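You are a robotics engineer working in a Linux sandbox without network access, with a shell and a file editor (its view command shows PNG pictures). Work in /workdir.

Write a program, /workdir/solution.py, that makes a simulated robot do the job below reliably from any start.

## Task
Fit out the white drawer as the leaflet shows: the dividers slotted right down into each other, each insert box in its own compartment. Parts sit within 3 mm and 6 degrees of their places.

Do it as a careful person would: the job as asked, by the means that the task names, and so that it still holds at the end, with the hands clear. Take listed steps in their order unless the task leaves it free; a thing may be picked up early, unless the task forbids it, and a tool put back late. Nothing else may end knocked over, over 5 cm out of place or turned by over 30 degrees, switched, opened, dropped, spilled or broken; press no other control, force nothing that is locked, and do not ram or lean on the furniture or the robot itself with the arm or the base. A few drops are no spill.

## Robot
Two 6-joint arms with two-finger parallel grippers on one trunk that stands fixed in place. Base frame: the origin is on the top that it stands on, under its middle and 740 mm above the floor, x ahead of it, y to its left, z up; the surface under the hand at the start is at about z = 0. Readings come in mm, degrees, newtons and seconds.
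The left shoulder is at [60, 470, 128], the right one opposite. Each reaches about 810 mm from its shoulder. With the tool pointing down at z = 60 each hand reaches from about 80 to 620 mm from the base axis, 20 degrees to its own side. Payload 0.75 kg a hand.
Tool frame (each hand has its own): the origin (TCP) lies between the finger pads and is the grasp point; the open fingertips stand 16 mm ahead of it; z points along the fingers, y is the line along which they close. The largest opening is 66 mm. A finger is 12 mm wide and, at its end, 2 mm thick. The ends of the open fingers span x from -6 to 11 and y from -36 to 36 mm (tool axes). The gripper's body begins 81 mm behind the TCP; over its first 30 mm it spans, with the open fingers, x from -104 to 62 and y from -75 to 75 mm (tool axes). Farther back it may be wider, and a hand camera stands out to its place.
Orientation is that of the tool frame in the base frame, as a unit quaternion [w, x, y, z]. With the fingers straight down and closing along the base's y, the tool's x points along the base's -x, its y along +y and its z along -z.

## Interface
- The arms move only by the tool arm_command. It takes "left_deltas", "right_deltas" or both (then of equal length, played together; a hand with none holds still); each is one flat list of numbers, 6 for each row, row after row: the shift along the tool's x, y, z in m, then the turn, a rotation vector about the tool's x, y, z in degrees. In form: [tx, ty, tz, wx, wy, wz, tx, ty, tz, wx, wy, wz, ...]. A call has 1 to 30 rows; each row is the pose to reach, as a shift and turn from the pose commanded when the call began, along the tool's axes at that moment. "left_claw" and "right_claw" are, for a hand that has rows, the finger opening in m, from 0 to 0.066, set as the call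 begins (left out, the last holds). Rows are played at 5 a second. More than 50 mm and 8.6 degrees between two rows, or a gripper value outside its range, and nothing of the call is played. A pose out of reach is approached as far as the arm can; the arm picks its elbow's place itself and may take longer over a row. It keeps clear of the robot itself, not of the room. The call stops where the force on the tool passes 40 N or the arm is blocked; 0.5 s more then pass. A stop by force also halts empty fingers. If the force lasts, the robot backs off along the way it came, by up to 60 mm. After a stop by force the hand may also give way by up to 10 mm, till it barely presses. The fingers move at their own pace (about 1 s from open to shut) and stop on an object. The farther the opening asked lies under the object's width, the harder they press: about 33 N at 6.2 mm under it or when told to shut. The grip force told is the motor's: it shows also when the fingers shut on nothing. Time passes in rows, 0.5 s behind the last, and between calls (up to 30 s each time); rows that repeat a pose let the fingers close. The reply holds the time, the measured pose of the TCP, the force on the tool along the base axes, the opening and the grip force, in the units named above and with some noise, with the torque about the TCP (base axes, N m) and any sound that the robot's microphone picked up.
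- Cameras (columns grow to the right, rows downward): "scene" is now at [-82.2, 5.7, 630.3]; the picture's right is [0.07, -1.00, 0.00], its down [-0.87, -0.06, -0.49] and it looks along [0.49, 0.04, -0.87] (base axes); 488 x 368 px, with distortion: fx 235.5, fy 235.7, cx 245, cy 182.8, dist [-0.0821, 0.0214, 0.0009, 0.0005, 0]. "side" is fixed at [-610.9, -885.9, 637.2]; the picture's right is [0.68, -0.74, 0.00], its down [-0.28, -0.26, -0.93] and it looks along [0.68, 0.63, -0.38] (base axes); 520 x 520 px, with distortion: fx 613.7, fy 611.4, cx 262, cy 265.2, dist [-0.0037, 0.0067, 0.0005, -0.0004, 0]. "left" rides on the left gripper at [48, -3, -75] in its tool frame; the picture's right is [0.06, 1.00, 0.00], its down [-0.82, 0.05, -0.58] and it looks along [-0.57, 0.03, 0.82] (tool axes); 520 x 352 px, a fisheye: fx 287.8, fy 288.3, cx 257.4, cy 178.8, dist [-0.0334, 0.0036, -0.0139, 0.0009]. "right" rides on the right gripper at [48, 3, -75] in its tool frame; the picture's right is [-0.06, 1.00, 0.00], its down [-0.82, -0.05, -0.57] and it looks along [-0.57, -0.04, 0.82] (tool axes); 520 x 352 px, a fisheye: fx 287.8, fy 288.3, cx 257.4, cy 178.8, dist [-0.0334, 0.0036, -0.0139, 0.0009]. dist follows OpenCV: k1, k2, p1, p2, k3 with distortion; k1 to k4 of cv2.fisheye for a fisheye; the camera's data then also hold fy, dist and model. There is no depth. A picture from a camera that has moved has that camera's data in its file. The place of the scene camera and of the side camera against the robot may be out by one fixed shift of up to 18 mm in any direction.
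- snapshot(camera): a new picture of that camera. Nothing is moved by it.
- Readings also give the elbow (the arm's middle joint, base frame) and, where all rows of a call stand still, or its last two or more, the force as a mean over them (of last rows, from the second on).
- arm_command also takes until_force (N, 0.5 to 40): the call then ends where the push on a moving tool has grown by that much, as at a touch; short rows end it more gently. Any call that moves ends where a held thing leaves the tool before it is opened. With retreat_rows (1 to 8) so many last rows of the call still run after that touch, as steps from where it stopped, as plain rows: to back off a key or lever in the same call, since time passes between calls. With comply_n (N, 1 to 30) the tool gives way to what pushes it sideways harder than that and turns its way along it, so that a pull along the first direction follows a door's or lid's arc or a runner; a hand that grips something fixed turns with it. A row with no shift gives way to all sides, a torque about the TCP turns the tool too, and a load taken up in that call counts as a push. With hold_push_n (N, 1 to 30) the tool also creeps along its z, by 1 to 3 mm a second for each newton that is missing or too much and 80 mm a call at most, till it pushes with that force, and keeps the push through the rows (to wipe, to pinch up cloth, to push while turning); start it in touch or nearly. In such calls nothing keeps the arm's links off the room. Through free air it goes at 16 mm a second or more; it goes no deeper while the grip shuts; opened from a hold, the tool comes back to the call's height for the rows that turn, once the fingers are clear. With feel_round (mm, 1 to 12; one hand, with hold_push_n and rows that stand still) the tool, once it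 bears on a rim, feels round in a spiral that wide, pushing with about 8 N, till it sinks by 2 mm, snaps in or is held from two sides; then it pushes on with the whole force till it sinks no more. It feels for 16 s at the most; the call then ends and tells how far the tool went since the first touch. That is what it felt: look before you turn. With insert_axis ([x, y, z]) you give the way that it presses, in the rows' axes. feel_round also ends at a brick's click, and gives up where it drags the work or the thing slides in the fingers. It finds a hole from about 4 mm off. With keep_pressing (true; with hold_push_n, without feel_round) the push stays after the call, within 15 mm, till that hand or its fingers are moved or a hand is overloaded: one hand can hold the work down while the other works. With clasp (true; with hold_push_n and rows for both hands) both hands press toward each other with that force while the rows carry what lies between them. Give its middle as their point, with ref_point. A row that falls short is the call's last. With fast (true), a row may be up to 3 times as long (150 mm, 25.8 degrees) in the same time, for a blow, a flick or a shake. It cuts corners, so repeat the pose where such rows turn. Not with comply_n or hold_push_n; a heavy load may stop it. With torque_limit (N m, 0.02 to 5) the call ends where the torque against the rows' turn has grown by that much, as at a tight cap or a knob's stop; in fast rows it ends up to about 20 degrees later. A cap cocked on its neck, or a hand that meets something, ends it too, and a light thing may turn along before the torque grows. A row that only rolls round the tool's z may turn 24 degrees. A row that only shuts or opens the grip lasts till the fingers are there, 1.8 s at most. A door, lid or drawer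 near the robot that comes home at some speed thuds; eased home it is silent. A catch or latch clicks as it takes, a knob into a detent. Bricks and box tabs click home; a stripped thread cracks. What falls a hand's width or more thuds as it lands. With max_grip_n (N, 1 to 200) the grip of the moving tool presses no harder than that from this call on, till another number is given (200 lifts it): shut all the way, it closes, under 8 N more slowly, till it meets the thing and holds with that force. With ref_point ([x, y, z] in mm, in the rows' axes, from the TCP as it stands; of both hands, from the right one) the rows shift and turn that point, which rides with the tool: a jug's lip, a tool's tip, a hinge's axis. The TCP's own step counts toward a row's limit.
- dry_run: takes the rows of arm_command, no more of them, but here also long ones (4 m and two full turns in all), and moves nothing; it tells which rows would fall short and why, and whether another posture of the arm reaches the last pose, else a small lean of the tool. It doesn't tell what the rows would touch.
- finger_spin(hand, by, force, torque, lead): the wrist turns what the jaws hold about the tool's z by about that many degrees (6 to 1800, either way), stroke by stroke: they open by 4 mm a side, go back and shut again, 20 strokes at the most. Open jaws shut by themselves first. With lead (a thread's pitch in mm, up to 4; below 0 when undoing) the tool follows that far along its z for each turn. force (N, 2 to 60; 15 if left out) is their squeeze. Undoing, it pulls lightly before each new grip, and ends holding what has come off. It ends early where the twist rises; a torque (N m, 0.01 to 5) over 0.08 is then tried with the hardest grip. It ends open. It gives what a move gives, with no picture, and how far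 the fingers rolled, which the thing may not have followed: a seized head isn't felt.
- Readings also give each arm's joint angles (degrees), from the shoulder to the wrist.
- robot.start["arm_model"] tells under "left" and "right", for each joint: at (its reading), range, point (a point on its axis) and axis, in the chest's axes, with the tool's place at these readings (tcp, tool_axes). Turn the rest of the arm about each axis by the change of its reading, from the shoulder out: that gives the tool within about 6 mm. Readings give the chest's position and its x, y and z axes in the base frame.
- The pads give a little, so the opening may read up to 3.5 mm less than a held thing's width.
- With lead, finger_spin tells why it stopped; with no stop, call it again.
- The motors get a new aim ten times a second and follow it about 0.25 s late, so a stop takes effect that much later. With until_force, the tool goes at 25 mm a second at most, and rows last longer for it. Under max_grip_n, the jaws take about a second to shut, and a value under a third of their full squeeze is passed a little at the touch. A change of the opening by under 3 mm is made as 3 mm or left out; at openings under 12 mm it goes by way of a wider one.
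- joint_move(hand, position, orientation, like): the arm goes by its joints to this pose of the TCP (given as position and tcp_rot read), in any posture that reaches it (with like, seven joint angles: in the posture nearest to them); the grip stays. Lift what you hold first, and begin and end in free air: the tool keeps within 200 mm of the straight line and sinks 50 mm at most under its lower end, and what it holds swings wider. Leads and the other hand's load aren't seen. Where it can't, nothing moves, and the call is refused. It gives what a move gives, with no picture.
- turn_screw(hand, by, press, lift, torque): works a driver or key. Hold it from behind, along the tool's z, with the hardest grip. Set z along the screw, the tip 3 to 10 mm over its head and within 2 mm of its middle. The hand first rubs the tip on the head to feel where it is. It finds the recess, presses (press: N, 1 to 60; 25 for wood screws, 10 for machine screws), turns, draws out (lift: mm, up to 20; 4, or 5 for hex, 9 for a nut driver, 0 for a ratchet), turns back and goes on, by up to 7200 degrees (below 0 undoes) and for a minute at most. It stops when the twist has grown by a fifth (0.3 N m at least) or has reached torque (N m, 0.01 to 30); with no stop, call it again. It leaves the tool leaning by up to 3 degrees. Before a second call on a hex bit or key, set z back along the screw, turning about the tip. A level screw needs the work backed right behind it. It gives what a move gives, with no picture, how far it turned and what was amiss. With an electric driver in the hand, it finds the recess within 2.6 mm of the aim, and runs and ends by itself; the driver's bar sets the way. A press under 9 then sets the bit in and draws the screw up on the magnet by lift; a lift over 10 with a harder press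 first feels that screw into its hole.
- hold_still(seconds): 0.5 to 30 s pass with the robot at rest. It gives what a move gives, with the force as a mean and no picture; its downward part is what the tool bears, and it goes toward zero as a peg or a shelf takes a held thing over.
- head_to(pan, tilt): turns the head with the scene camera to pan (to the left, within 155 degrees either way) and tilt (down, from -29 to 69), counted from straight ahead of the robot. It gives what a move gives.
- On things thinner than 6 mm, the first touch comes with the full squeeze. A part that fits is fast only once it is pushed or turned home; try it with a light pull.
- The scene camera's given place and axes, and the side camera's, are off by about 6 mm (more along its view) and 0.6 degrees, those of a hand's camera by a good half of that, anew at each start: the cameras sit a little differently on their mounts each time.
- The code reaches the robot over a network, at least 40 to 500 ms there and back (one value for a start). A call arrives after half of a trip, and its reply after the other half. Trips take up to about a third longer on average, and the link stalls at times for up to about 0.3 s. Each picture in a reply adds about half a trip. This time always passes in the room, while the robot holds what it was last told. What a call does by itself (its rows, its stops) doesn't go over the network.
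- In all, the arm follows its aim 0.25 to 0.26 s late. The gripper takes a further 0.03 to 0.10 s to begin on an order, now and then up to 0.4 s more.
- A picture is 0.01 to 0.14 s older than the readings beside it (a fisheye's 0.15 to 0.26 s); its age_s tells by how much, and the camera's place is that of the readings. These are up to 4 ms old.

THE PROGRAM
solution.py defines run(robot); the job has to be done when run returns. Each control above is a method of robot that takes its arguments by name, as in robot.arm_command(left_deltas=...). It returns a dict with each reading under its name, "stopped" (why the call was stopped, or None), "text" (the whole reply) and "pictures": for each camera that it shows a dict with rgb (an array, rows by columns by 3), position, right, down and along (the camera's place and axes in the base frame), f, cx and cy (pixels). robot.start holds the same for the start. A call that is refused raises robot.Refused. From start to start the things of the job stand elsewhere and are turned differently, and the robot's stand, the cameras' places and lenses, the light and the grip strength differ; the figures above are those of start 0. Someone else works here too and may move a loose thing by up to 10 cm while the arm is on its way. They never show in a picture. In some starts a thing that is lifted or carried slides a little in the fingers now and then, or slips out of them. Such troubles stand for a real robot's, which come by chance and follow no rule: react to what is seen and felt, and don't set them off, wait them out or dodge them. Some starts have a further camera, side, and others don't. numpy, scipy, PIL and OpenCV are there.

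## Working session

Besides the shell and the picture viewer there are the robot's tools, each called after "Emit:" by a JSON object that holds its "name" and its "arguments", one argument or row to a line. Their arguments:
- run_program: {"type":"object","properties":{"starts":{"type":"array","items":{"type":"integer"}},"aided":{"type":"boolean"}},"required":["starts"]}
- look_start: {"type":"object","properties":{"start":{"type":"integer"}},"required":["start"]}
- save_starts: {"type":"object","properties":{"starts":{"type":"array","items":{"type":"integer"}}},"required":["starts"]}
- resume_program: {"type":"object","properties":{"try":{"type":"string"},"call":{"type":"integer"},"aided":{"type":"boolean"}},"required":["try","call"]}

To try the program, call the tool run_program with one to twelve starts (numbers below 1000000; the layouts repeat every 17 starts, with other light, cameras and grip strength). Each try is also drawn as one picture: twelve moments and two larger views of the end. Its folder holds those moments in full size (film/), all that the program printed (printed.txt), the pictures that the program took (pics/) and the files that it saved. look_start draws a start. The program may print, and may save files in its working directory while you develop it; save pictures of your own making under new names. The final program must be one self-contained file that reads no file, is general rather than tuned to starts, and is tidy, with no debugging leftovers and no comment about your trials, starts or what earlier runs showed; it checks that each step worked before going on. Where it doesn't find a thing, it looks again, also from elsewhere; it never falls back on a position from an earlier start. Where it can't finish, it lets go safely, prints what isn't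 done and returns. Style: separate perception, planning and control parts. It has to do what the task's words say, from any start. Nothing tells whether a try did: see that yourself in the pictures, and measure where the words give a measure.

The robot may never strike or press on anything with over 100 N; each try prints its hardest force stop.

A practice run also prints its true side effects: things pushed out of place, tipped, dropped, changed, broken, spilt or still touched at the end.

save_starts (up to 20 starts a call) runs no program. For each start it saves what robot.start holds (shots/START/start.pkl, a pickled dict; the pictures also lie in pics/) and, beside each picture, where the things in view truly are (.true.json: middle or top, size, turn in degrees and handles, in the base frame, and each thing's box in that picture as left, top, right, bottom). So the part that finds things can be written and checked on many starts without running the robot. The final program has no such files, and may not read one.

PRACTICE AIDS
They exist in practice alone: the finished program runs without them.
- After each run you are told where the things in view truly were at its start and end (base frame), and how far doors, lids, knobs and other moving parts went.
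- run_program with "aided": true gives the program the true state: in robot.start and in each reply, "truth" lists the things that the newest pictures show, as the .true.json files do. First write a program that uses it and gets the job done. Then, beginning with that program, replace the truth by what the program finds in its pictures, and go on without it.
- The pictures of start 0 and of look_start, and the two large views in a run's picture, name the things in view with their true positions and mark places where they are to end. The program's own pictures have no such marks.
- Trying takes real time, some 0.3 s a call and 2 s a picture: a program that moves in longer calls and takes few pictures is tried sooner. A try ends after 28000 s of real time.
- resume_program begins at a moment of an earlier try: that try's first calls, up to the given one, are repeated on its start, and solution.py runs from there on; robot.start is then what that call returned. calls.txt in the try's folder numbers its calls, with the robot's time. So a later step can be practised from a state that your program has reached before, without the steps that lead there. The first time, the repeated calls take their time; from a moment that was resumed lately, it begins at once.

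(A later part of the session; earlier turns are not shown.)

View /workdir/view/a.png

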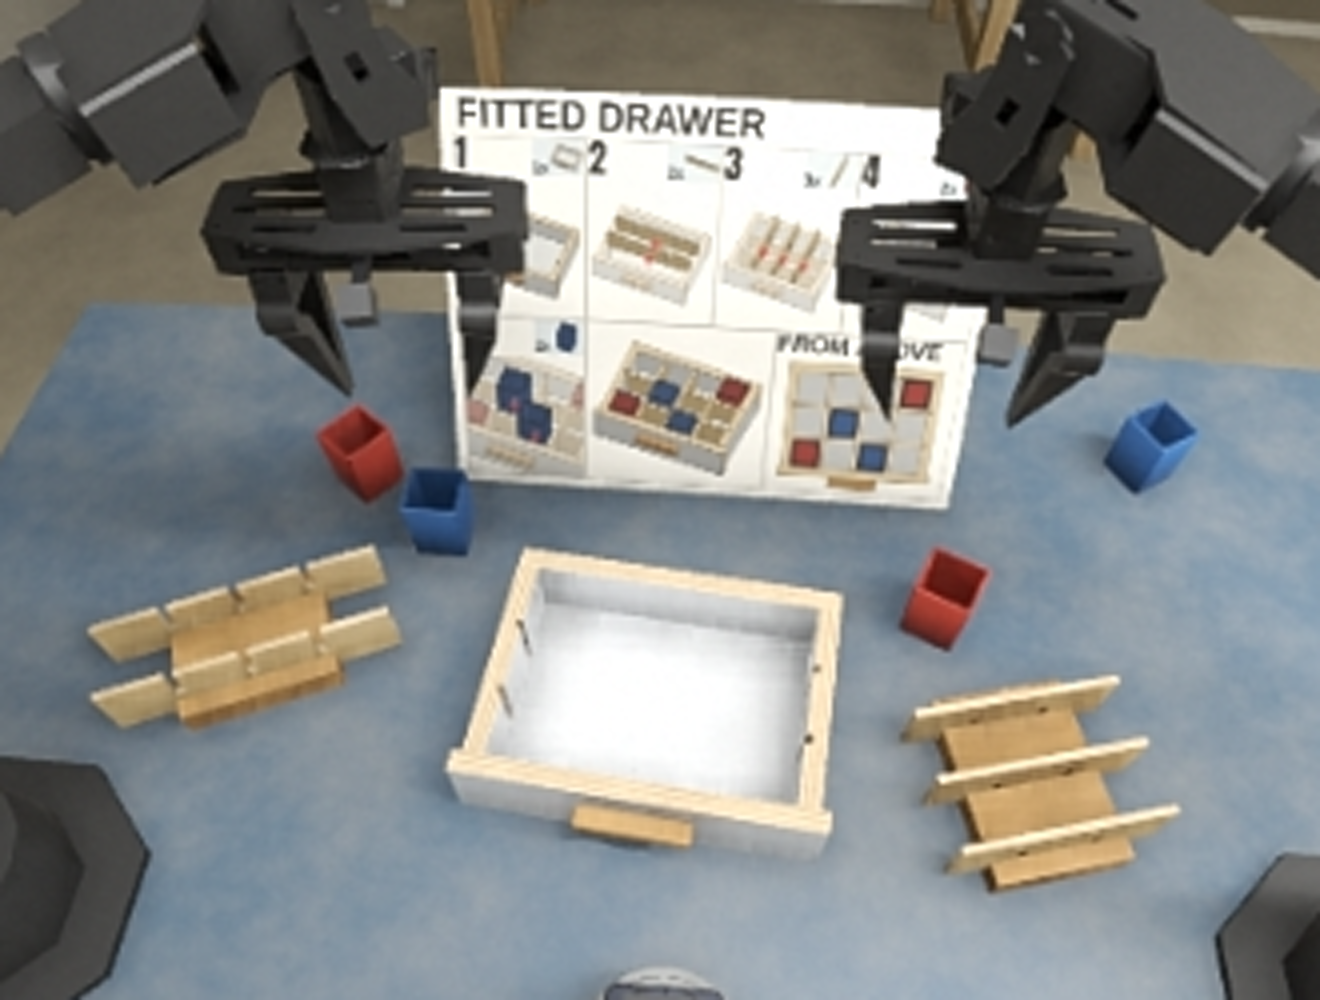

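View /workdir/view/b.png

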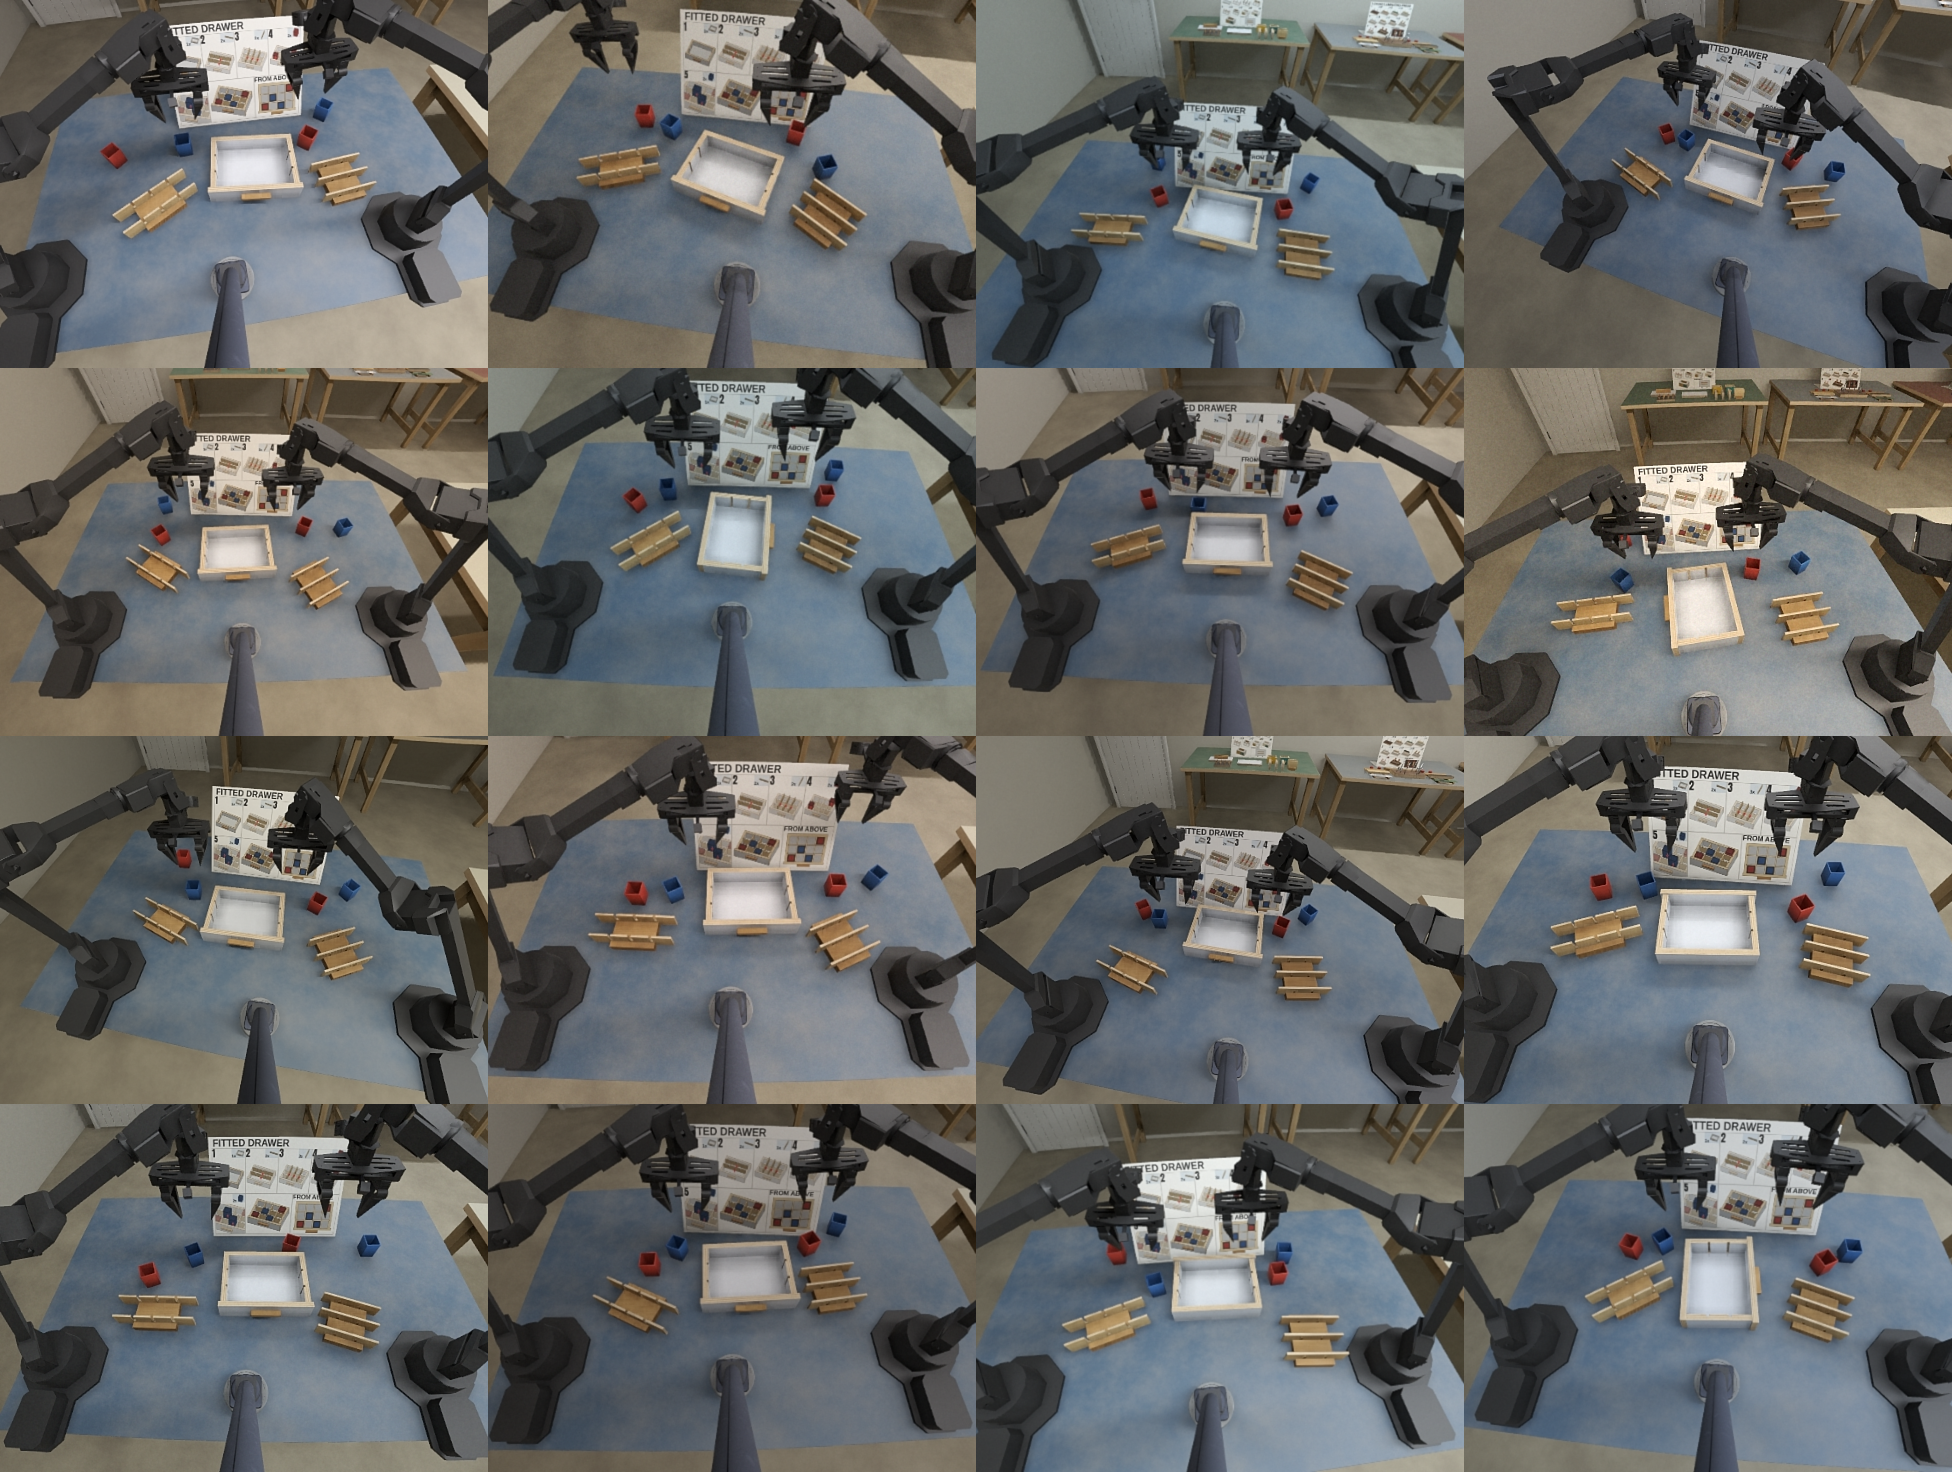

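```bash
cd /workdir; cat > dev/explib.py <<'E'
import numpy as np, pickle, time
from scipy.spatial.transform import Rotation as Rot

def pose(p, R):
    T=np.eye(4); T[:3,:3]=R; T[:3,3]=p; return T
def inv(T):
    return pose(-T[:3,:3].T@T[:3,3], T[:3,:3].T)
def down(yaw=0., pitch=0.):
    # yaw: direction in which the hand camera looks; pitch>0 turns the view further down/back
    return Rot.from_euler('z',yaw,degrees=True).as_matrix()@Rot.from_euler('y',pitch,degrees=True).as_matrix()@np.diag([-1.,1,-1])
def reading(r,h):
    q=r[h+'_tcp_rot']
    return pose(np.array(r[h+'_position'],float), Rot.from_quat([q[1],q[2],q[3],q[0]]).as_matrix())
class Ex:
    def __init__(s,robot):
        s.robot=robot; s.last=robot.start; s.log=[]
        s.cmd={h:reading(robot.start,h) for h in('left','right')}
    def rows(s,h,T,n):
        D=inv(s.cmd[h])@T
        rv=Rot.from_matrix(D[:3,:3]).as_rotvec(degrees=True)
        return [list(np.r_[D[:3,3]/1000,rv]*(i+1)/n) for i in range(n)]
    def go(s,step=30,hold=0,**kw):
        tg={h:kw.pop(h) for h in ('left','right') if h in kw}
        n=1
        for h,T in tg.items():
            D=inv(s.cmd[h])@T
            n=max(n,int(np.ceil(np.linalg.norm(D[:3,3])/step)),int(np.ceil(np.degrees(Rot.from_matrix(D[:3,:3]).magnitude())/8)))
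        a={}
        for h,T in tg.items():
            rows=s.rows(h,T,n); rows+=rows[-1:]*hold
            a[h+'_deltas']=[float(x) for r in rows for x in r]
        t0=time.time()
        r=s.robot.arm_command(**a,**kw)
        s.last=r
        for h,T in tg.items():
            s.cmd[h]=T
            M=reading(r,h)
            print('go',h,np.round(T[:3,3],1),'err',np.round(M[:3,3]-T[:3,3],1),np.round(Rot.from_matrix(M[:3,:3]@T[:3,:3].T).as_rotvec(degrees=True),2),'F',r[h+'_ft_force'],'w',r[h+'_width'],r[h+'_grasp_force'],'q',r[h+'_joint angles'],'t',r['time_s'],r['stopped'],list(r.get('pictures',{})),round(time.time()-t0,1))
        s.log.append(('go',dict(s.cmd),{k:v for k,v in r.items() if k!='pictures'}))
        return r
    def snap(s,c):
        t0=time.time()
        r=s.robot.snapshot(camera=c)
        s.log.append(('snap',c,r))
        print('snap',c,len(s.log)-1,round(time.time()-t0,1),r.get('time_s'))
        return r
    def save(s):
        pickle.dump(s.log,open('log.pkl','wb'))
E
cat > dev/e1.py <<'E'
def run(robot):
    e=Ex(robot)
    print(robot.start.keys()); print(robot.start.get('truth'))
    r=e.go(left=pose([200,250,220],down(0)),right=pose([200,-250,220],down(0)))
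    print(r['text']); print(r.keys())
    r=e.snap('scene'); print(r['text']); print(r.keys()); print({k:v for k,v in r['pictures']['scene'].items() if k!='rgb'})
    e.go(left=pose([150,300,110],down(24)),right=pose([150,0,200],down(0)))
    e.snap('left'); e.snap('right')
    e.go(left=pose([190,300,60],down(24)),right=pose([170,0,130],down(0)))
    e.snap('left'); e.snap('right')
    e.go(left=pose([242,324,110],down(-66)),right=pose([240,-40,150],down(84)))
    e.snap('left'); e.snap('right')
    e.go(left=pose([242,324,70],down(-66)),right=pose([240,90,95],down(84)))
    e.snap('left'); e.snap('right')
    e.go(left=pose([242,324,170],down(-66)),right=pose([240,-100,170],down(84)))
    e.go(left=pose([240,100,170],down(-96)),right=pose([202,-246,110],down(105)))
    e.snap('left'); e.snap('right')
    e.go(left=pose([240,-40,95],down(-96)),right=pose([110,-270,100],down(15)))
    e.snap('left'); e.snap('right')
    e.go(left=pose([300,100,170],down(0)),right=pose([110,-270,55],down(15)))
    e.snap('left'); e.snap('right')
    e.go(left=pose([370,210,95],down(0)),right=pose([110,-270,170],down(15)))
    e.snap('left');
    e.go(left=pose([300,250,200],down(0)),right=pose([380,-120,170],down(0)))
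    e.snap('right'); e.snap('scene')
    e.save()
E
cat dev/explib.py dev/e1.py > solution.py
```

```text
(no output)
```

Emit:
{"name": "run_program", "arguments": {
  "starts": [0],
  "aided": true
}}

```text
start 0: the program ran to its end; ended at 28 s after 29 calls; force stops 0; side effects: none; picture: runs/002_start0/film.png
truly, at the start (base frame, mm): white drawer middle [232.0, 21.0, 31.0], turned -96.0 degrees; long divider middle [242.0, 324.0, 29.0], turned -66.0 degrees; long divider middle [296.0, 348.0, 29.0], turned -66.0 degrees; short divider middle [154.0, -259.0, 29.0], turned -75.0 degrees; short divider middle [202.0, -246.0, 29.0], turned -75.0 degrees; short divider middle [251.0, -233.0, 29.0], turned -75.0 degrees; red insert box middle [451.0, 290.0, 30.0], turned 143.0 degrees; red insert box middle [340.0, -191.0, 30.0], turned -115.0 degrees; blue insert box middle [516.0, -387.0, 30.0], turned 123.0 degrees; blue insert box middle [394.0, 210.0, 30.0], turned 0.0 degrees; wide slotted holder middle [202.0, -246.0, 11.0], turned -75.0 degrees; short slotted holder middle [269.0, 336.0, 11.0], turned -66.0 degrees; leaflet middle [549.0, 0.0, 133.0], turned -90.0 degrees
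truly, at the end (base frame, mm): white drawer middle [232.0, 21.0, 31.0], turned -96.0 degrees; long divider middle [242.0, 324.0, 29.0], turned -66.0 degrees; long divider middle [296.0, 348.0, 29.0], turned -66.0 degrees; short divider middle [154.0, -259.0, 29.0], turned -75.0 degrees; short divider middle [202.0, -246.0, 29.0], turned -75.0 degrees; short divider middle [251.0, -233.0, 29.0], turned -75.0 degrees; red insert box middle [451.0, 290.0, 30.0], turned 143.0 degrees; red insert box middle [340.0, -191.0, 30.0], turned -115.0 degrees; blue insert box middle [516.0, -387.0, 30.0], turned 123.0 degrees; blue insert box middle [394.0, 210.0, 30.0], turned 0.0 degrees; short slotted holder middle [269.0, 336.0, 11.0], turned -66.0 degrees; leaflet middle [549.0, 0.0, 133.0], turned -90.0 degrees; wide slotted holder middle [202.0, -246.0, 11.0], turned -75.0 degrees
24.  70.] err [ 1.5 -2.9  3.7] [-0.79 -0.58 -0.01] F [1.2, 0.0, 1.8] w 65.9 0.1 q [38.8, -15.2, 0.0, 137.3, 0.3, 56.9, -27.4] t 11.2 None [] 0.8
go right [240.  90.  95.] err [ 1.7 -9.   2. ] [-0.49 -0.14 -0.16] F [-0.6, -2.9, 0.2] w 65.9 0.1 q [71.8, 61.2, 0.0, 14.1, -0.3, 105.2, -12.1] t 11.2 None [] 0.8
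snap left 12 0.6 None
snap right 13 0.5 None
go left [242. 324. 170.] err [-2.4 -0.1 -4.7] [-0.04  0.57 -0.08] F [0.0, -0.2, -1.3] w 65.9 0.1 q [38.8, -22.6, 0.0, 124.7, 0.3, 78.4, -27.4] t 13.7 None [] 1.0
go right [ 240. -100.  170.] err [-0.5 -4.8 -2. ] [-0.57 -0.05 -0.32] F [1.0, 3.8, 0.3] w 65.9 0.1 q [64.0, 10.2, 0.0, 88.4, -0.3, 81.8, -19.7] t 13.7 None [] 1.0
go left [240. 100. 170.] err [ 1.7  4.  -0.5] [ 0.24 -0.09  0.81] F [-1.2, 2.4, -1.0] w 65.9 0.1 q [63.7, 10.3, 0.0, 88.0, -0.3, 82.0, -31.5] t 16.0 None [] 1.0
go right [ 202. -246.  110.] err [ 0.4 -6.2  2. ] [ 0.09 -0.07 -0.46] F [1.0, 2.5, 0.3] w 65.9 0.1 q [56.8, -13.9, 0.0, 127.9, 0.0, 65.9, -47.8] t 16.0 None [] 1.0
snap left 16 0.7 None
snap right 17 0.6 None
go left [240. -40.  95.] err [ 2.   2.2 -0.8] [ 0.22 -0.42  0.16] F [-2.3, 5.0, -0.1] w 65.9 0.1 q [70.5, 40.7, 0.0, 53.6, -0.5, 85.8, -25.3] t 19.3 None [] 1.4
go right [ 110. -270.  100.] err [ 2.3 -6.8  3.9] [ 0.43 -0.64  0.29] F [1.5, 1.7, 0.9] w 65.9 0.0 q [75.4, -25.7, 0.0, 139.3, -0.6, 65.8, 60.3] t 19.3 None [] 1.4
snap left 19 0.6 None
snap right 20 0.6 None
go left [300. 100. 170.] err [ 0.7 -4.4 -5.3] [ 0.34  0.11 -0.57] F [2.8, -4.4, 0.4] w 65.9 0.1 q [57.3, 17.8, 0.0, 78.1, -0.1, 84.5, 56.7] t 22.8 None [] 1.4
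go right [ 110. -270.   55.] err [ 1.7 -5.   5.3] [ 0.79 -0.71  0.17] F [0.0, 0.5, 1.0] w 65.9 0.0 q [75.6, -20.5, 0.0, 144.9, -0.5, 54.6, 60.8] t 22.8 None [] 1.4
snap left 22 0.6 None
snap right 23 0.5 None
go left [370. 210.  95.] err [ 0.3 -3.6 -2.2] [0.   0.34 0.11] F [1.9, -2.2, 0.5] w 65.9 0.0 q [40.2, 13.9, 0.0, 98.1, 0.3, 68.3, 40.2] t 25.0 None [] 0.9
go right [ 110. -270.  170.] err [  0.9 -10.4  -2.5] [-0.41 -0.4  -0.18] F [-0.2, -0.3, -1.2] w 65.9 0.0 q [75.5, -29.9, 0.0, 129.7, -0.5, 80.6, 60.7] t 25.0 None [] 0.9
snap left 25 0.5 None
go left [300. 250. 200.] err [ 2.3  0.2 -3.9] [0.   0.34 0.23] F [1.5, -0.9, -0.1] w 65.9 0.1 q [42.0, -5.5, 0.0, 102.4, 0.3, 83.4, 42.2] t 27.9 None [] 1.3
go right [ 380. -120.  170.] err [-4.1 -8.5  4.6] [-0.11  0.    0.34] F [-1.9, -3.7, -1.2] w 65.9 0.2 q [47.3, 21.6, 0.0, 70.5, 0.0, 88.0, 46.9] t 27.9 None [] 1.3
snap right 27 0.7 None
snap scene 28 0.3 None
```

```bash
cd /workdir; ls runs/002_start0 runs/002_start0/*/; head -c 7000 runs/002_start0/printed.txt | cut -c1-900; cat runs/002_start0/calls.txt | cut -c1-200 | head
```

```text
runs/002_start0:
calls.txt
film
film.png
log.pkl
pics
printed.txt
solution.py

runs/002_start0/film/:
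00_0s.png
01_2s.png
02_2s.png
03_9s.png
04_16s.png
05_16s.png
06_23s.png
07_23s.png
08_28s.png
09_28s.png
10_28s.png
11_28s.png

runs/002_start0/pics/:
000_left.json
000_left.png
000_right.json
000_right.png
000_scene.json
000_scene.png
000_side.json
000_side.png
002_scene.json
002_scene.png
004_left.json
004_left.png
005_right.json
005_right.png
007_left.json
007_left.png
008_right.json
008_right.png
011_left.json
011_left.png
012_right.json
012_right.png
014_left.json
014_left.png
015_right.json
015_right.png
019_left.json
019_left.png
020_right.json
020_right.png
022_left.json
022_left.png
023_right.json
023_right.png
026_left.json
026_left.png
027_right.json
027_right.png
029_left.json
029_left.png
032_right.json
032_right.png
033_scene.json
033_scene.png
dict_keys(['stopped', 'text', 'time_s', 'left_position', 'left_tcp_rot', 'left_ft_force', 'left_ft_torque', 'left_width', 'left_grasp_force', 'left_joint angles', 'left_elbow', 'right_position', 'right_tcp_rot', 'right_ft_force', 'right_ft_torque', 'right_width', 'right_grasp_force', 'right_joint angles', 'right_elbow', 'chest position', 'chest axes', 'head pan, tilt', 'truth', 'pictures', 'arm_model'])
[{'name': 'white drawer', 'centre': [232.0, 21.0, 31.0], 'size': [252.0, 202.0, 62.0], 'yaw': -96.0, 'tilt': 0, 'foot_top_z': [0.0, 62.0]}, {'name': 'long divider', 'centre': [242.0, 324.0, 29.0], 'size': [218.0, 6.0, 45.0], 'yaw': -66.0, 'tilt': 0, 'foot_top_z': [6.0, 51.0]}, {'name': 'long divider', 'centre': [296.0, 348.0, 29.0], 'size': [218.0, 6.0, 45.0], 'yaw': -66.0, 'tilt': 0, 'foot_top_z': [6.0, 51.0]}, {'name': 'short divider', 'centre': [154.0, -259.0, 29.0], 'size': [154.0, 6.0, 45.0], 'yaw': -75.0, 'tilt': 0, 'foot_top_z': [6.0, 51.0]}, {'name': 'short divider', 'centre': [202.0, -246.0, 29.0], 'size': [154.0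, 6.0, 45.0], 'yaw': -75.0, 'tilt': 0, 'foot_top_z': [6.0, 51.0]}, {'name': 'short divider', 'centre': [251.0, -233.0, 29.0], 'size': [154.0, 6.0, 45.0], 'yaw': -75.0, 'tilt': 0, 'foot_top_z': [6.0, 51.0]}, {'name': 'red insert box', 'centre': [451.0, 290.0, 30.0], 'size
go left [200. 250. 220.] err [1.9 0.2 0.3] [-0.34 -0.23  0.  ] F [1.0, -1.4, 1.4] w 65.9 0.0 q [57.1, -18.6, 0.0, 110.8, 0.0, 87.5, 57.0] t 1.8 None [] 0.9
go right [ 200. -250.  220.] err [1.  0.7 2. ] [-0.11 -0.11  0.  ] F [1.2, 0.9, 1.8] w 65.9 0.1 q [57.5, -18.3, 0.0, 110.2, -0.1, 88.1, 57.4] t 1.8 None [] 0.9
time_s: 1.8
left_position: [201.9, 250.2, 220.3]
left_tcp_rot: [0.002, 0.0, 1.0, -0.003]
left_ft_force: [1.0, -1.4, 1.4]
left_ft_torque: [0.02, 0.03, -0.03]
left_width: 65.9
left_grasp_force: 0.0
left_joint angles: [57.1, -18.6, 0.0, 110.8, 0.0, 87.5, 57.0]
left_elbow: [39.2, 503.0, 431.0]
right_position: [201.0, -249.3, 222.0]
right_tcp_rot: [0.001, 0.0, 1.0, -0.001]
right_ft_force: [1.2, 0.9, 1.8]
right_ft_torque: [-0.03, 0.04, 0.08]
right_width: 65.9
right_grasp_force: 0.1
right_joint angles: [57.5, -18.3, 0.0, 110.2, -0.1, 88.1, 57.4]
right_elbow: [40.0, -502.1, 432.0]
left joints allow a turn about the tool's z of: [230.0, -110.0]
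right joints allow a turn about the tool's z of: [110.0, -230.0]
chest position: [-0.1, -0.2, 128.0]
chest axes: [[1.0, 0.0, 0.0], [0.0, 1.0, 0.0], [0.0, 0.0, 1.0]]
head pan, tilt: [4.2, 60.4]
dict_keys(['stopped', 'text', 'time_s', 'left_position', 'left_tcp_rot', 'left_ft_force', 'left_ft_torque', 'left_width', 'left_grasp_force', 'left_joint angles', 'left_elbow', 'right_position', 'right_tcp_rot', 'right_ft_force', 'right_ft_torque', 'right_width', 'right_grasp_force', 'right_joint angles', 'right_elbow', "left joints allow a turn about the tool's z of", "right joints allow a turn about the tool's z of", 'chest position', 'chest axes', 'head pan, tilt', 'truth', 'pictures'])
snap scene 1 0.4 None
taken
dict_keys(['stopped', 'text', 'taken', 'truth', 'pictures'])
{'position': array([-82.2,   5.7, 630.3]), 'right': array([ 0.0732, -0.9973,  0.    ]), 'down': array([-0.8671, -0.0637, -0.4941]), 'along': array([ 0.4927,  0.0362, -0.8694]), 'f': 235.5, 'cx': 245.0, 'cy': 182.8, 'fy': 235.7, 'dist': array([-0.0821,  0.0214,  0.0009,  0.0005,  0.    ]), 'model': 'radial', 'age_s': 0.032}
go left [150. 300. 110.] err [ 2.7 -1.1  1. ] [-0.38 -0.43  0.13] F [1.8, -2.0, 1.0] w 65.9 0.1 q [61.7, -27.6, 0.0, 139.3, -0.1, 67.8, 85.9] t 4.4 None [] 1.2
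go right [150.   0. 200.] err [ 2.4 -3.2 -0.1] [-0.34 -0.46  0.11] F [-1.3, -5.5, -1.4] w 65.9 0.1 q [79.0, 24.3, 0.0, 61.3, -0.4, 94.6, 78.8] t 4.4 None [] 1.2
snap left 3 0.7 None
snap right 4 0.6 None
go left [190. 300.  60.] err [-0.3 -3.   3.1] [-0.89 -0.78 -0.1 ] F [0.2, -1.0, 1.8] w 65.9 0.1 q [53.3, -17.9, 0.0, 142.2, -0.1, 54.6, 77.2] t 5.9 None [] 0.6
go right [170.   0. 130.] err [-0.2  1.   5.8] [ 0.46 -0.46 -0.34] F [-0.6, 0.7, 1.9] w 65.9 0.0 q [77.0, 25.8, 0.0, 71.2, -0.4, 82.5, 77.3] t 5.9 None [] 0.6
snap left 6 0.5 None
snap right 7 0.5 None
go left [242. 324. 110.] err [-3.5  0.9 -2.8] [-0.1   0.48 -0.01] F [-1.9, -0.1, -1.8] w 65.9 0.1 q [38.8, -19.2, 0.0, 133.6, 0.3, 65.8, -27.3] t 9.2 None [] 1.3
go right [240. -40. 150.] err [-0.8  2.5 -6.7] [-0.89  0.13 -0.49] F [2.0, 4.0, 0.7] w 65.9 0.0 q [67.6, 23.3, 0.0, 73.7, -0.3, 83.8, -15.9] t 9.2 None [] 1.3
snap left 9 0.7 None
snap right 10 0.5 None
go left [242. 324.  70.] err [ 1.5 -2.9  3.7] [-0.79 -0.58 -0.01] F [1.2, 0.0, 1.8] w 65.9 0.1 q [38.8, -15.2, 0.0, 137.3, 0.3, 56.9, -27.4] t 11.2 None [] 0.8
go right [240.  90.  95.] err [ 1.7 -9.   2. ] [-0.49 -0.14 -0.16] F [-0.6, -2.9, 0.2] w 65.9 0.1 q [71.8, 61.2, 0.0, 14.1, -0.3, 105.2, -12.1] t 11.2 None [] 0.8
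snap left 12 0.6 None
snap right 13 0.5 None
go left [242. 324. 170.] err [-2.4 -0.1 -4.7] [-0.04  0.57 -0.08] F [0.0, -0.2, -1.3] w 65.9 0.1 q [38.8, -22.6, 0.0, 124.7, 0.3, 78.4, -27.4] t 13.7 None [] 1.0
go right [ 240. -100.  170.] err [-0.5 -4.8 -2. ] [-0.57 -0.05 -0.32] F [1.0, 3.8, 0.3] w 65.9 0.1 q [64.0, 10.2, 0.0, 88.4, -0.3, 81.8, -19.7] t 13.7 None [] 1.0
go left [240. 100. 170.] err [ 1.7  4.  -0.5] [ 0.24 -0.09  0.81] F [-1.2, 2.4, -1.0] w 65.9 0.1 q [63.7, 10.3, 0.0, 88.0, -0.3, 82.0, -31.5] t 16.0 None [] 1.0
go right [ 202. -246.  110.] err [ 0.4 -6.2  2. ] [ 0.09 -0.07 -0.46] F [1.0, 2.5, 0.3] w 65.9 0.1 q [56.8, -13.9, 0.0, 127.9, 0.0, 65.9, -47.8] t 16.0 None [] 1.0
snap left 16 0.7 None
snap right 17 0.6 None
go left [240. -40.  95.] err [ 2.   2.2 -0.8] [ 0.22 -0.42  0.16] F [-2.3, 5.0, -0.1] w 65.9 0.1 q [70.5, 40.7, 0.0, 53.6, -0.5, 85.8, -25.3] t 19.3 None [] 1.4
go right [ 110. -270.  100.] err [ 2.3 -6.8  3.9] [ 0.43 -0.64  0.29] F [1.5, 1.7, 0.9] w 65.9 0.0 q [75.4, -25.7, 0.0, 139.3, -0.6, 65.8, 60.3] t 19.3 None [] 1.4
snap left 19 0.6 None
snap right 20 0.6 None
go left [300. 100. 170.] err [ 0.7 -4.4 -5.3] [ 0.34  0.11 -0.57] F [2.8, -4.4, 0.4] w 65.9 0.1 q [57.3, 17.8, 0.0, 78.1, -0.1, 84.5, 56.7] t 22.8 None [] 1.4
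go right [ 110. -
1 1.8 s arm_command
2 1.9 s snapshot
3 4.4 s arm_command
4 4.5 s snapshot
5 4.7 s snapshot
6 5.9 s arm_command
7 6.0 s snapshot
8 6.2 s snapshot
9 9.2 s arm_command
10 9.3 s snapshot
```

```bash
cd /workdir; cat > dev/mont.py <<'E'
import sys,cv2,numpy as np
def mont(ims,cols=3,scale=1.0,out='view/m.png',labels=None):
    ims=[cv2.resize(i,None,fx=scale,fy=scale,interpolation=cv2.INTER_CUBIC if scale>1 else cv2.INTER_AREA) for i in ims]
    H=max(i.shape[0] for i in ims);W=max(i.shape[1] for i in ims)
    rows=(len(ims)+cols-1)//cols
    M=np.zeros((rows*H,cols*W,3),np.uint8)
    for k,i in enumerate(ims):
        i=i.copy()
        if labels: cv2.putText(i,str(labels[k]),(4,16),0,0.5,(0,0,0),3);cv2.putText(i,str(labels[k]),(4,16),0,0.5,(0,255,255),1)
        M[k//cols*H:k//cols*H+i.shape[0],k%cols*W:k%cols*W+i.shape[1]]=i
    cv2.imwrite(out,M)
if __name__=='__main__':
    cols=int(sys.argv[1]);sc=float(sys.argv[2]);fs=sys.argv[3:]
    mont([cv2.imread(f) for f in fs],cols,sc,labels=[f.split('/')[-1][:-4] for f in fs])
E
python3 dev/mont.py 3 1.2 $(ls runs/002_start0/pics/*{left,right}.png | grep -v 000_ | sort | head -9); cp view/m.png view/m1.png;  python3 dev/mont.py 3 1.2 $(ls runs/002_start0/pics/*{left,right}.png | grep -v 000_ | sort | tail -7) runs/002_start0/pics/002_scene.png
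```

```text
(no output)
```

View /workdir/view/m1.png

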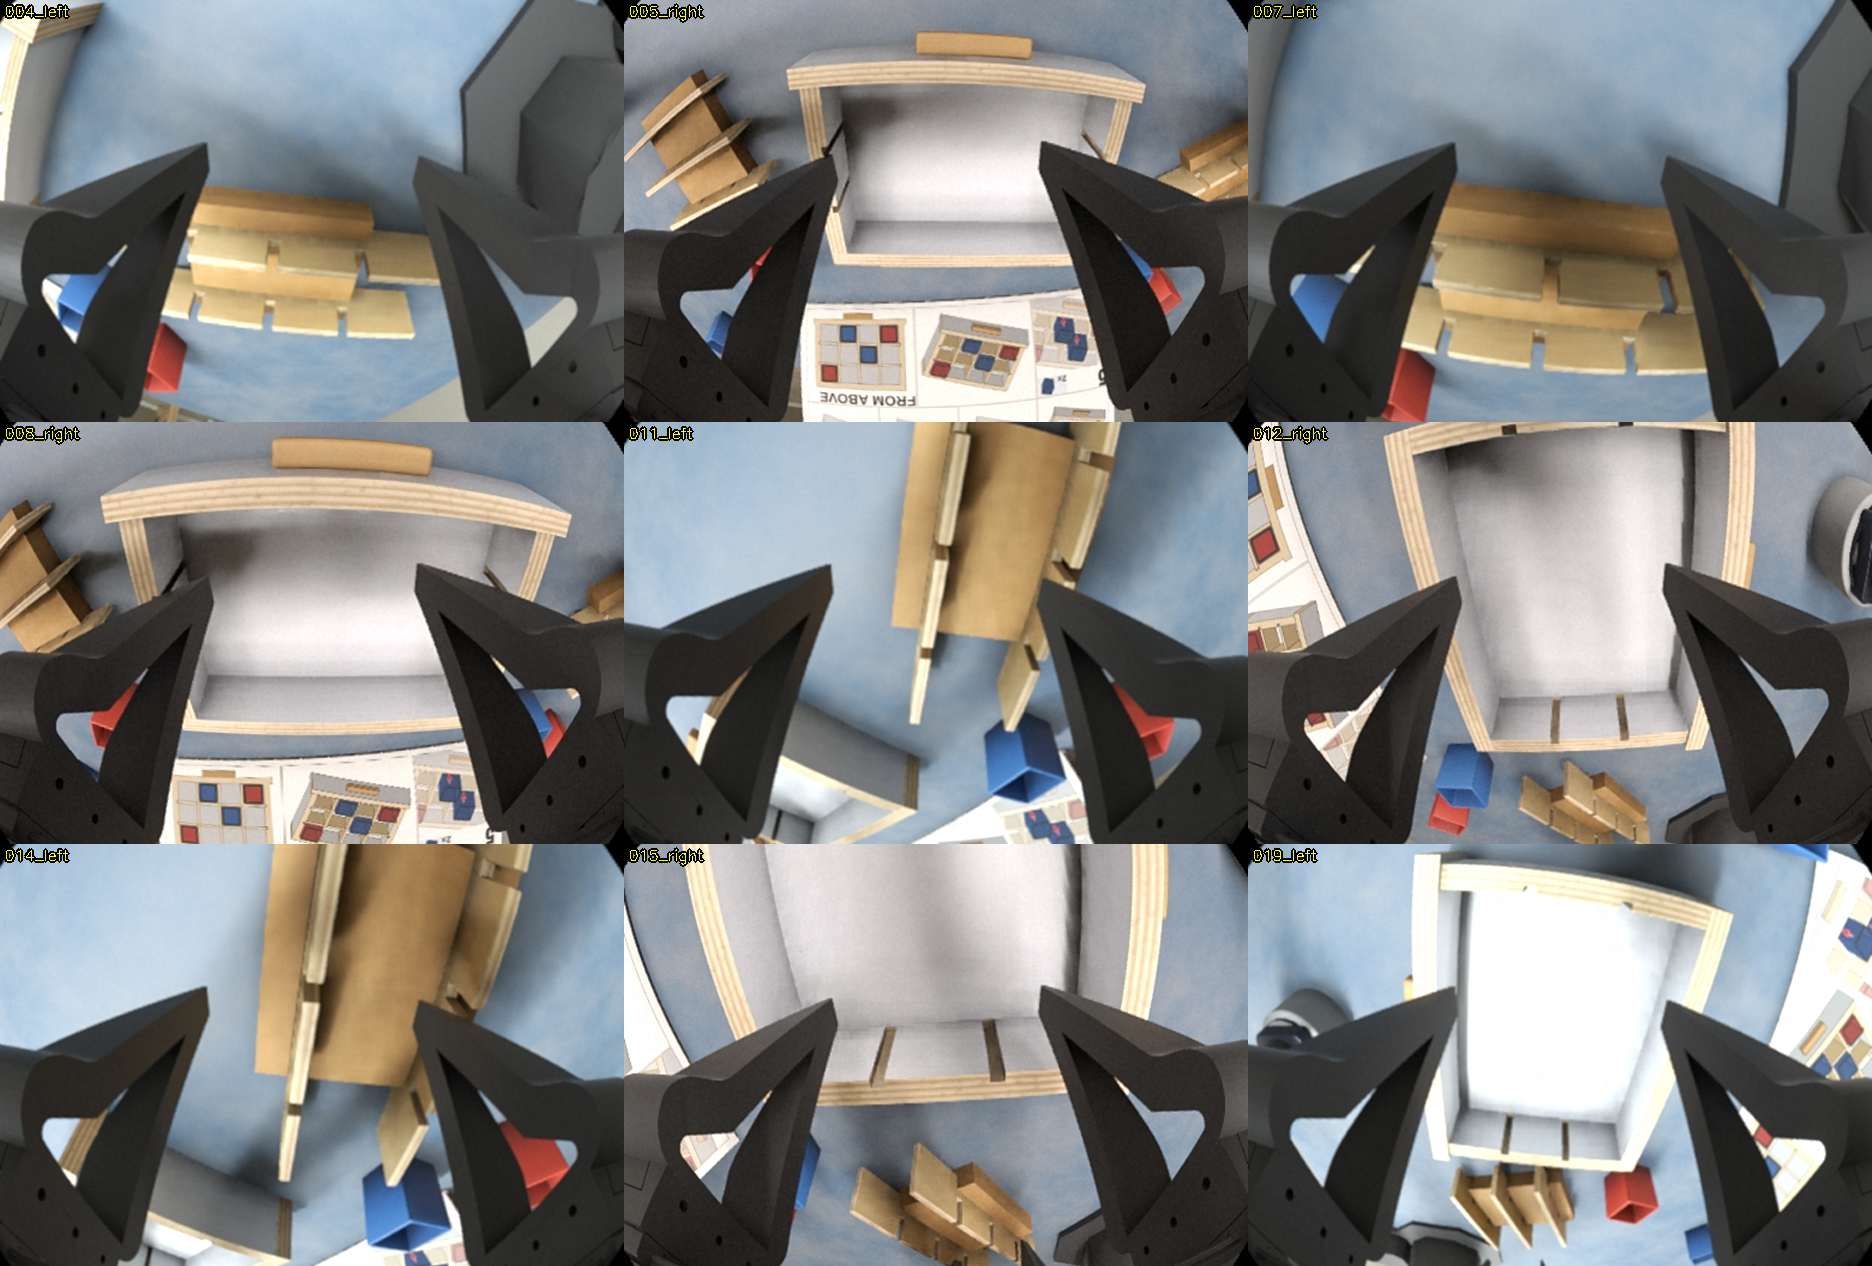

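View /workdir/view/m.png

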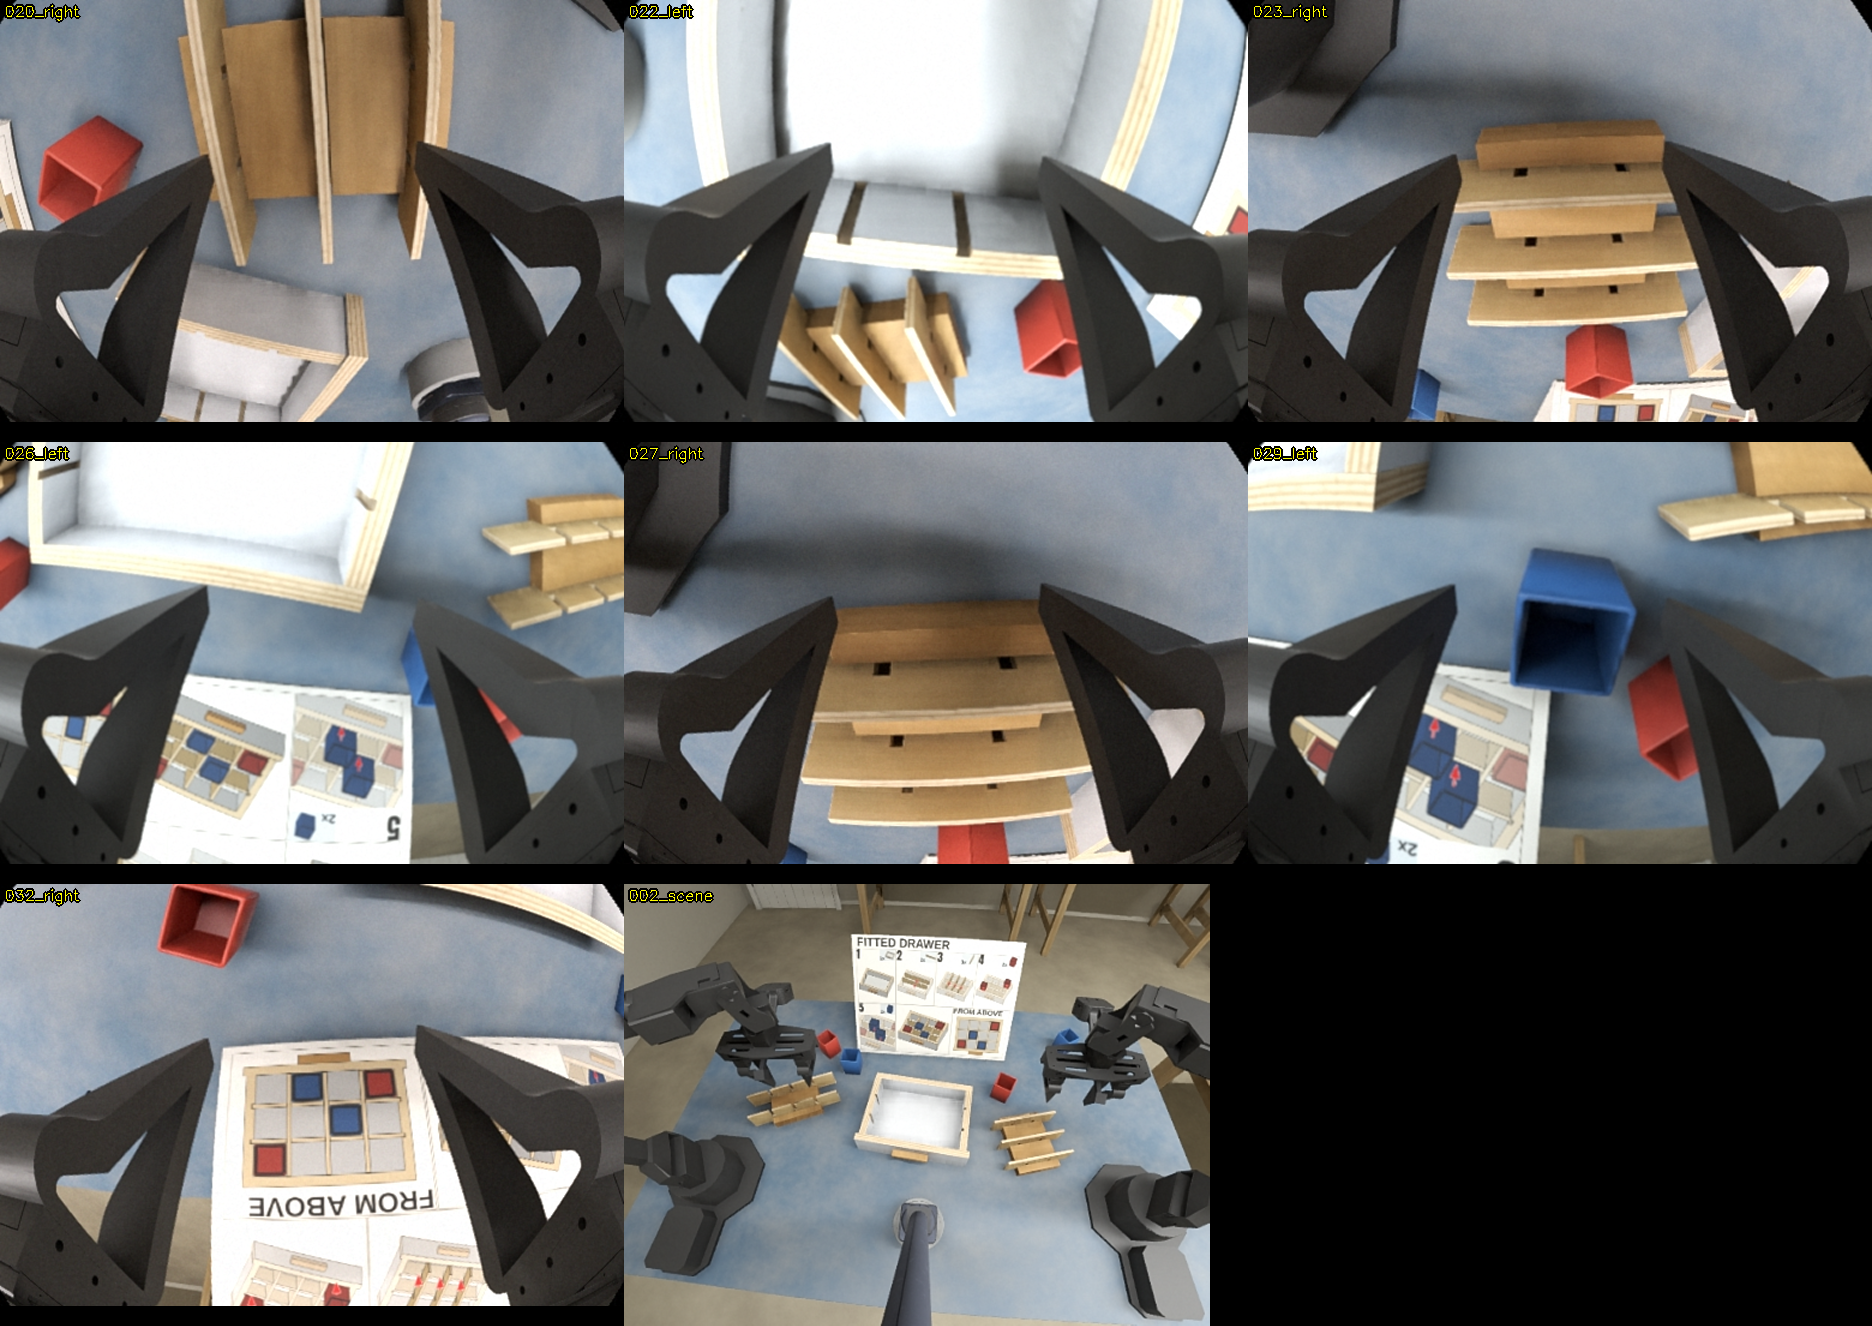

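```bash
cd /workdir; python3 -c "
import cv2,sys
sys.path.insert(0,'dev')
from mont import mont
P='runs/002_start0/pics/'
L=[('015_right',170,120),('007_left',190,190),('027_right',180,160),('014_left',190,90)]
mont([cv2.imread(P+n+'.png')[y:y+125,x:x+180] for n,x,y in L],2,4.5)
"
```

```text
(no output)
```

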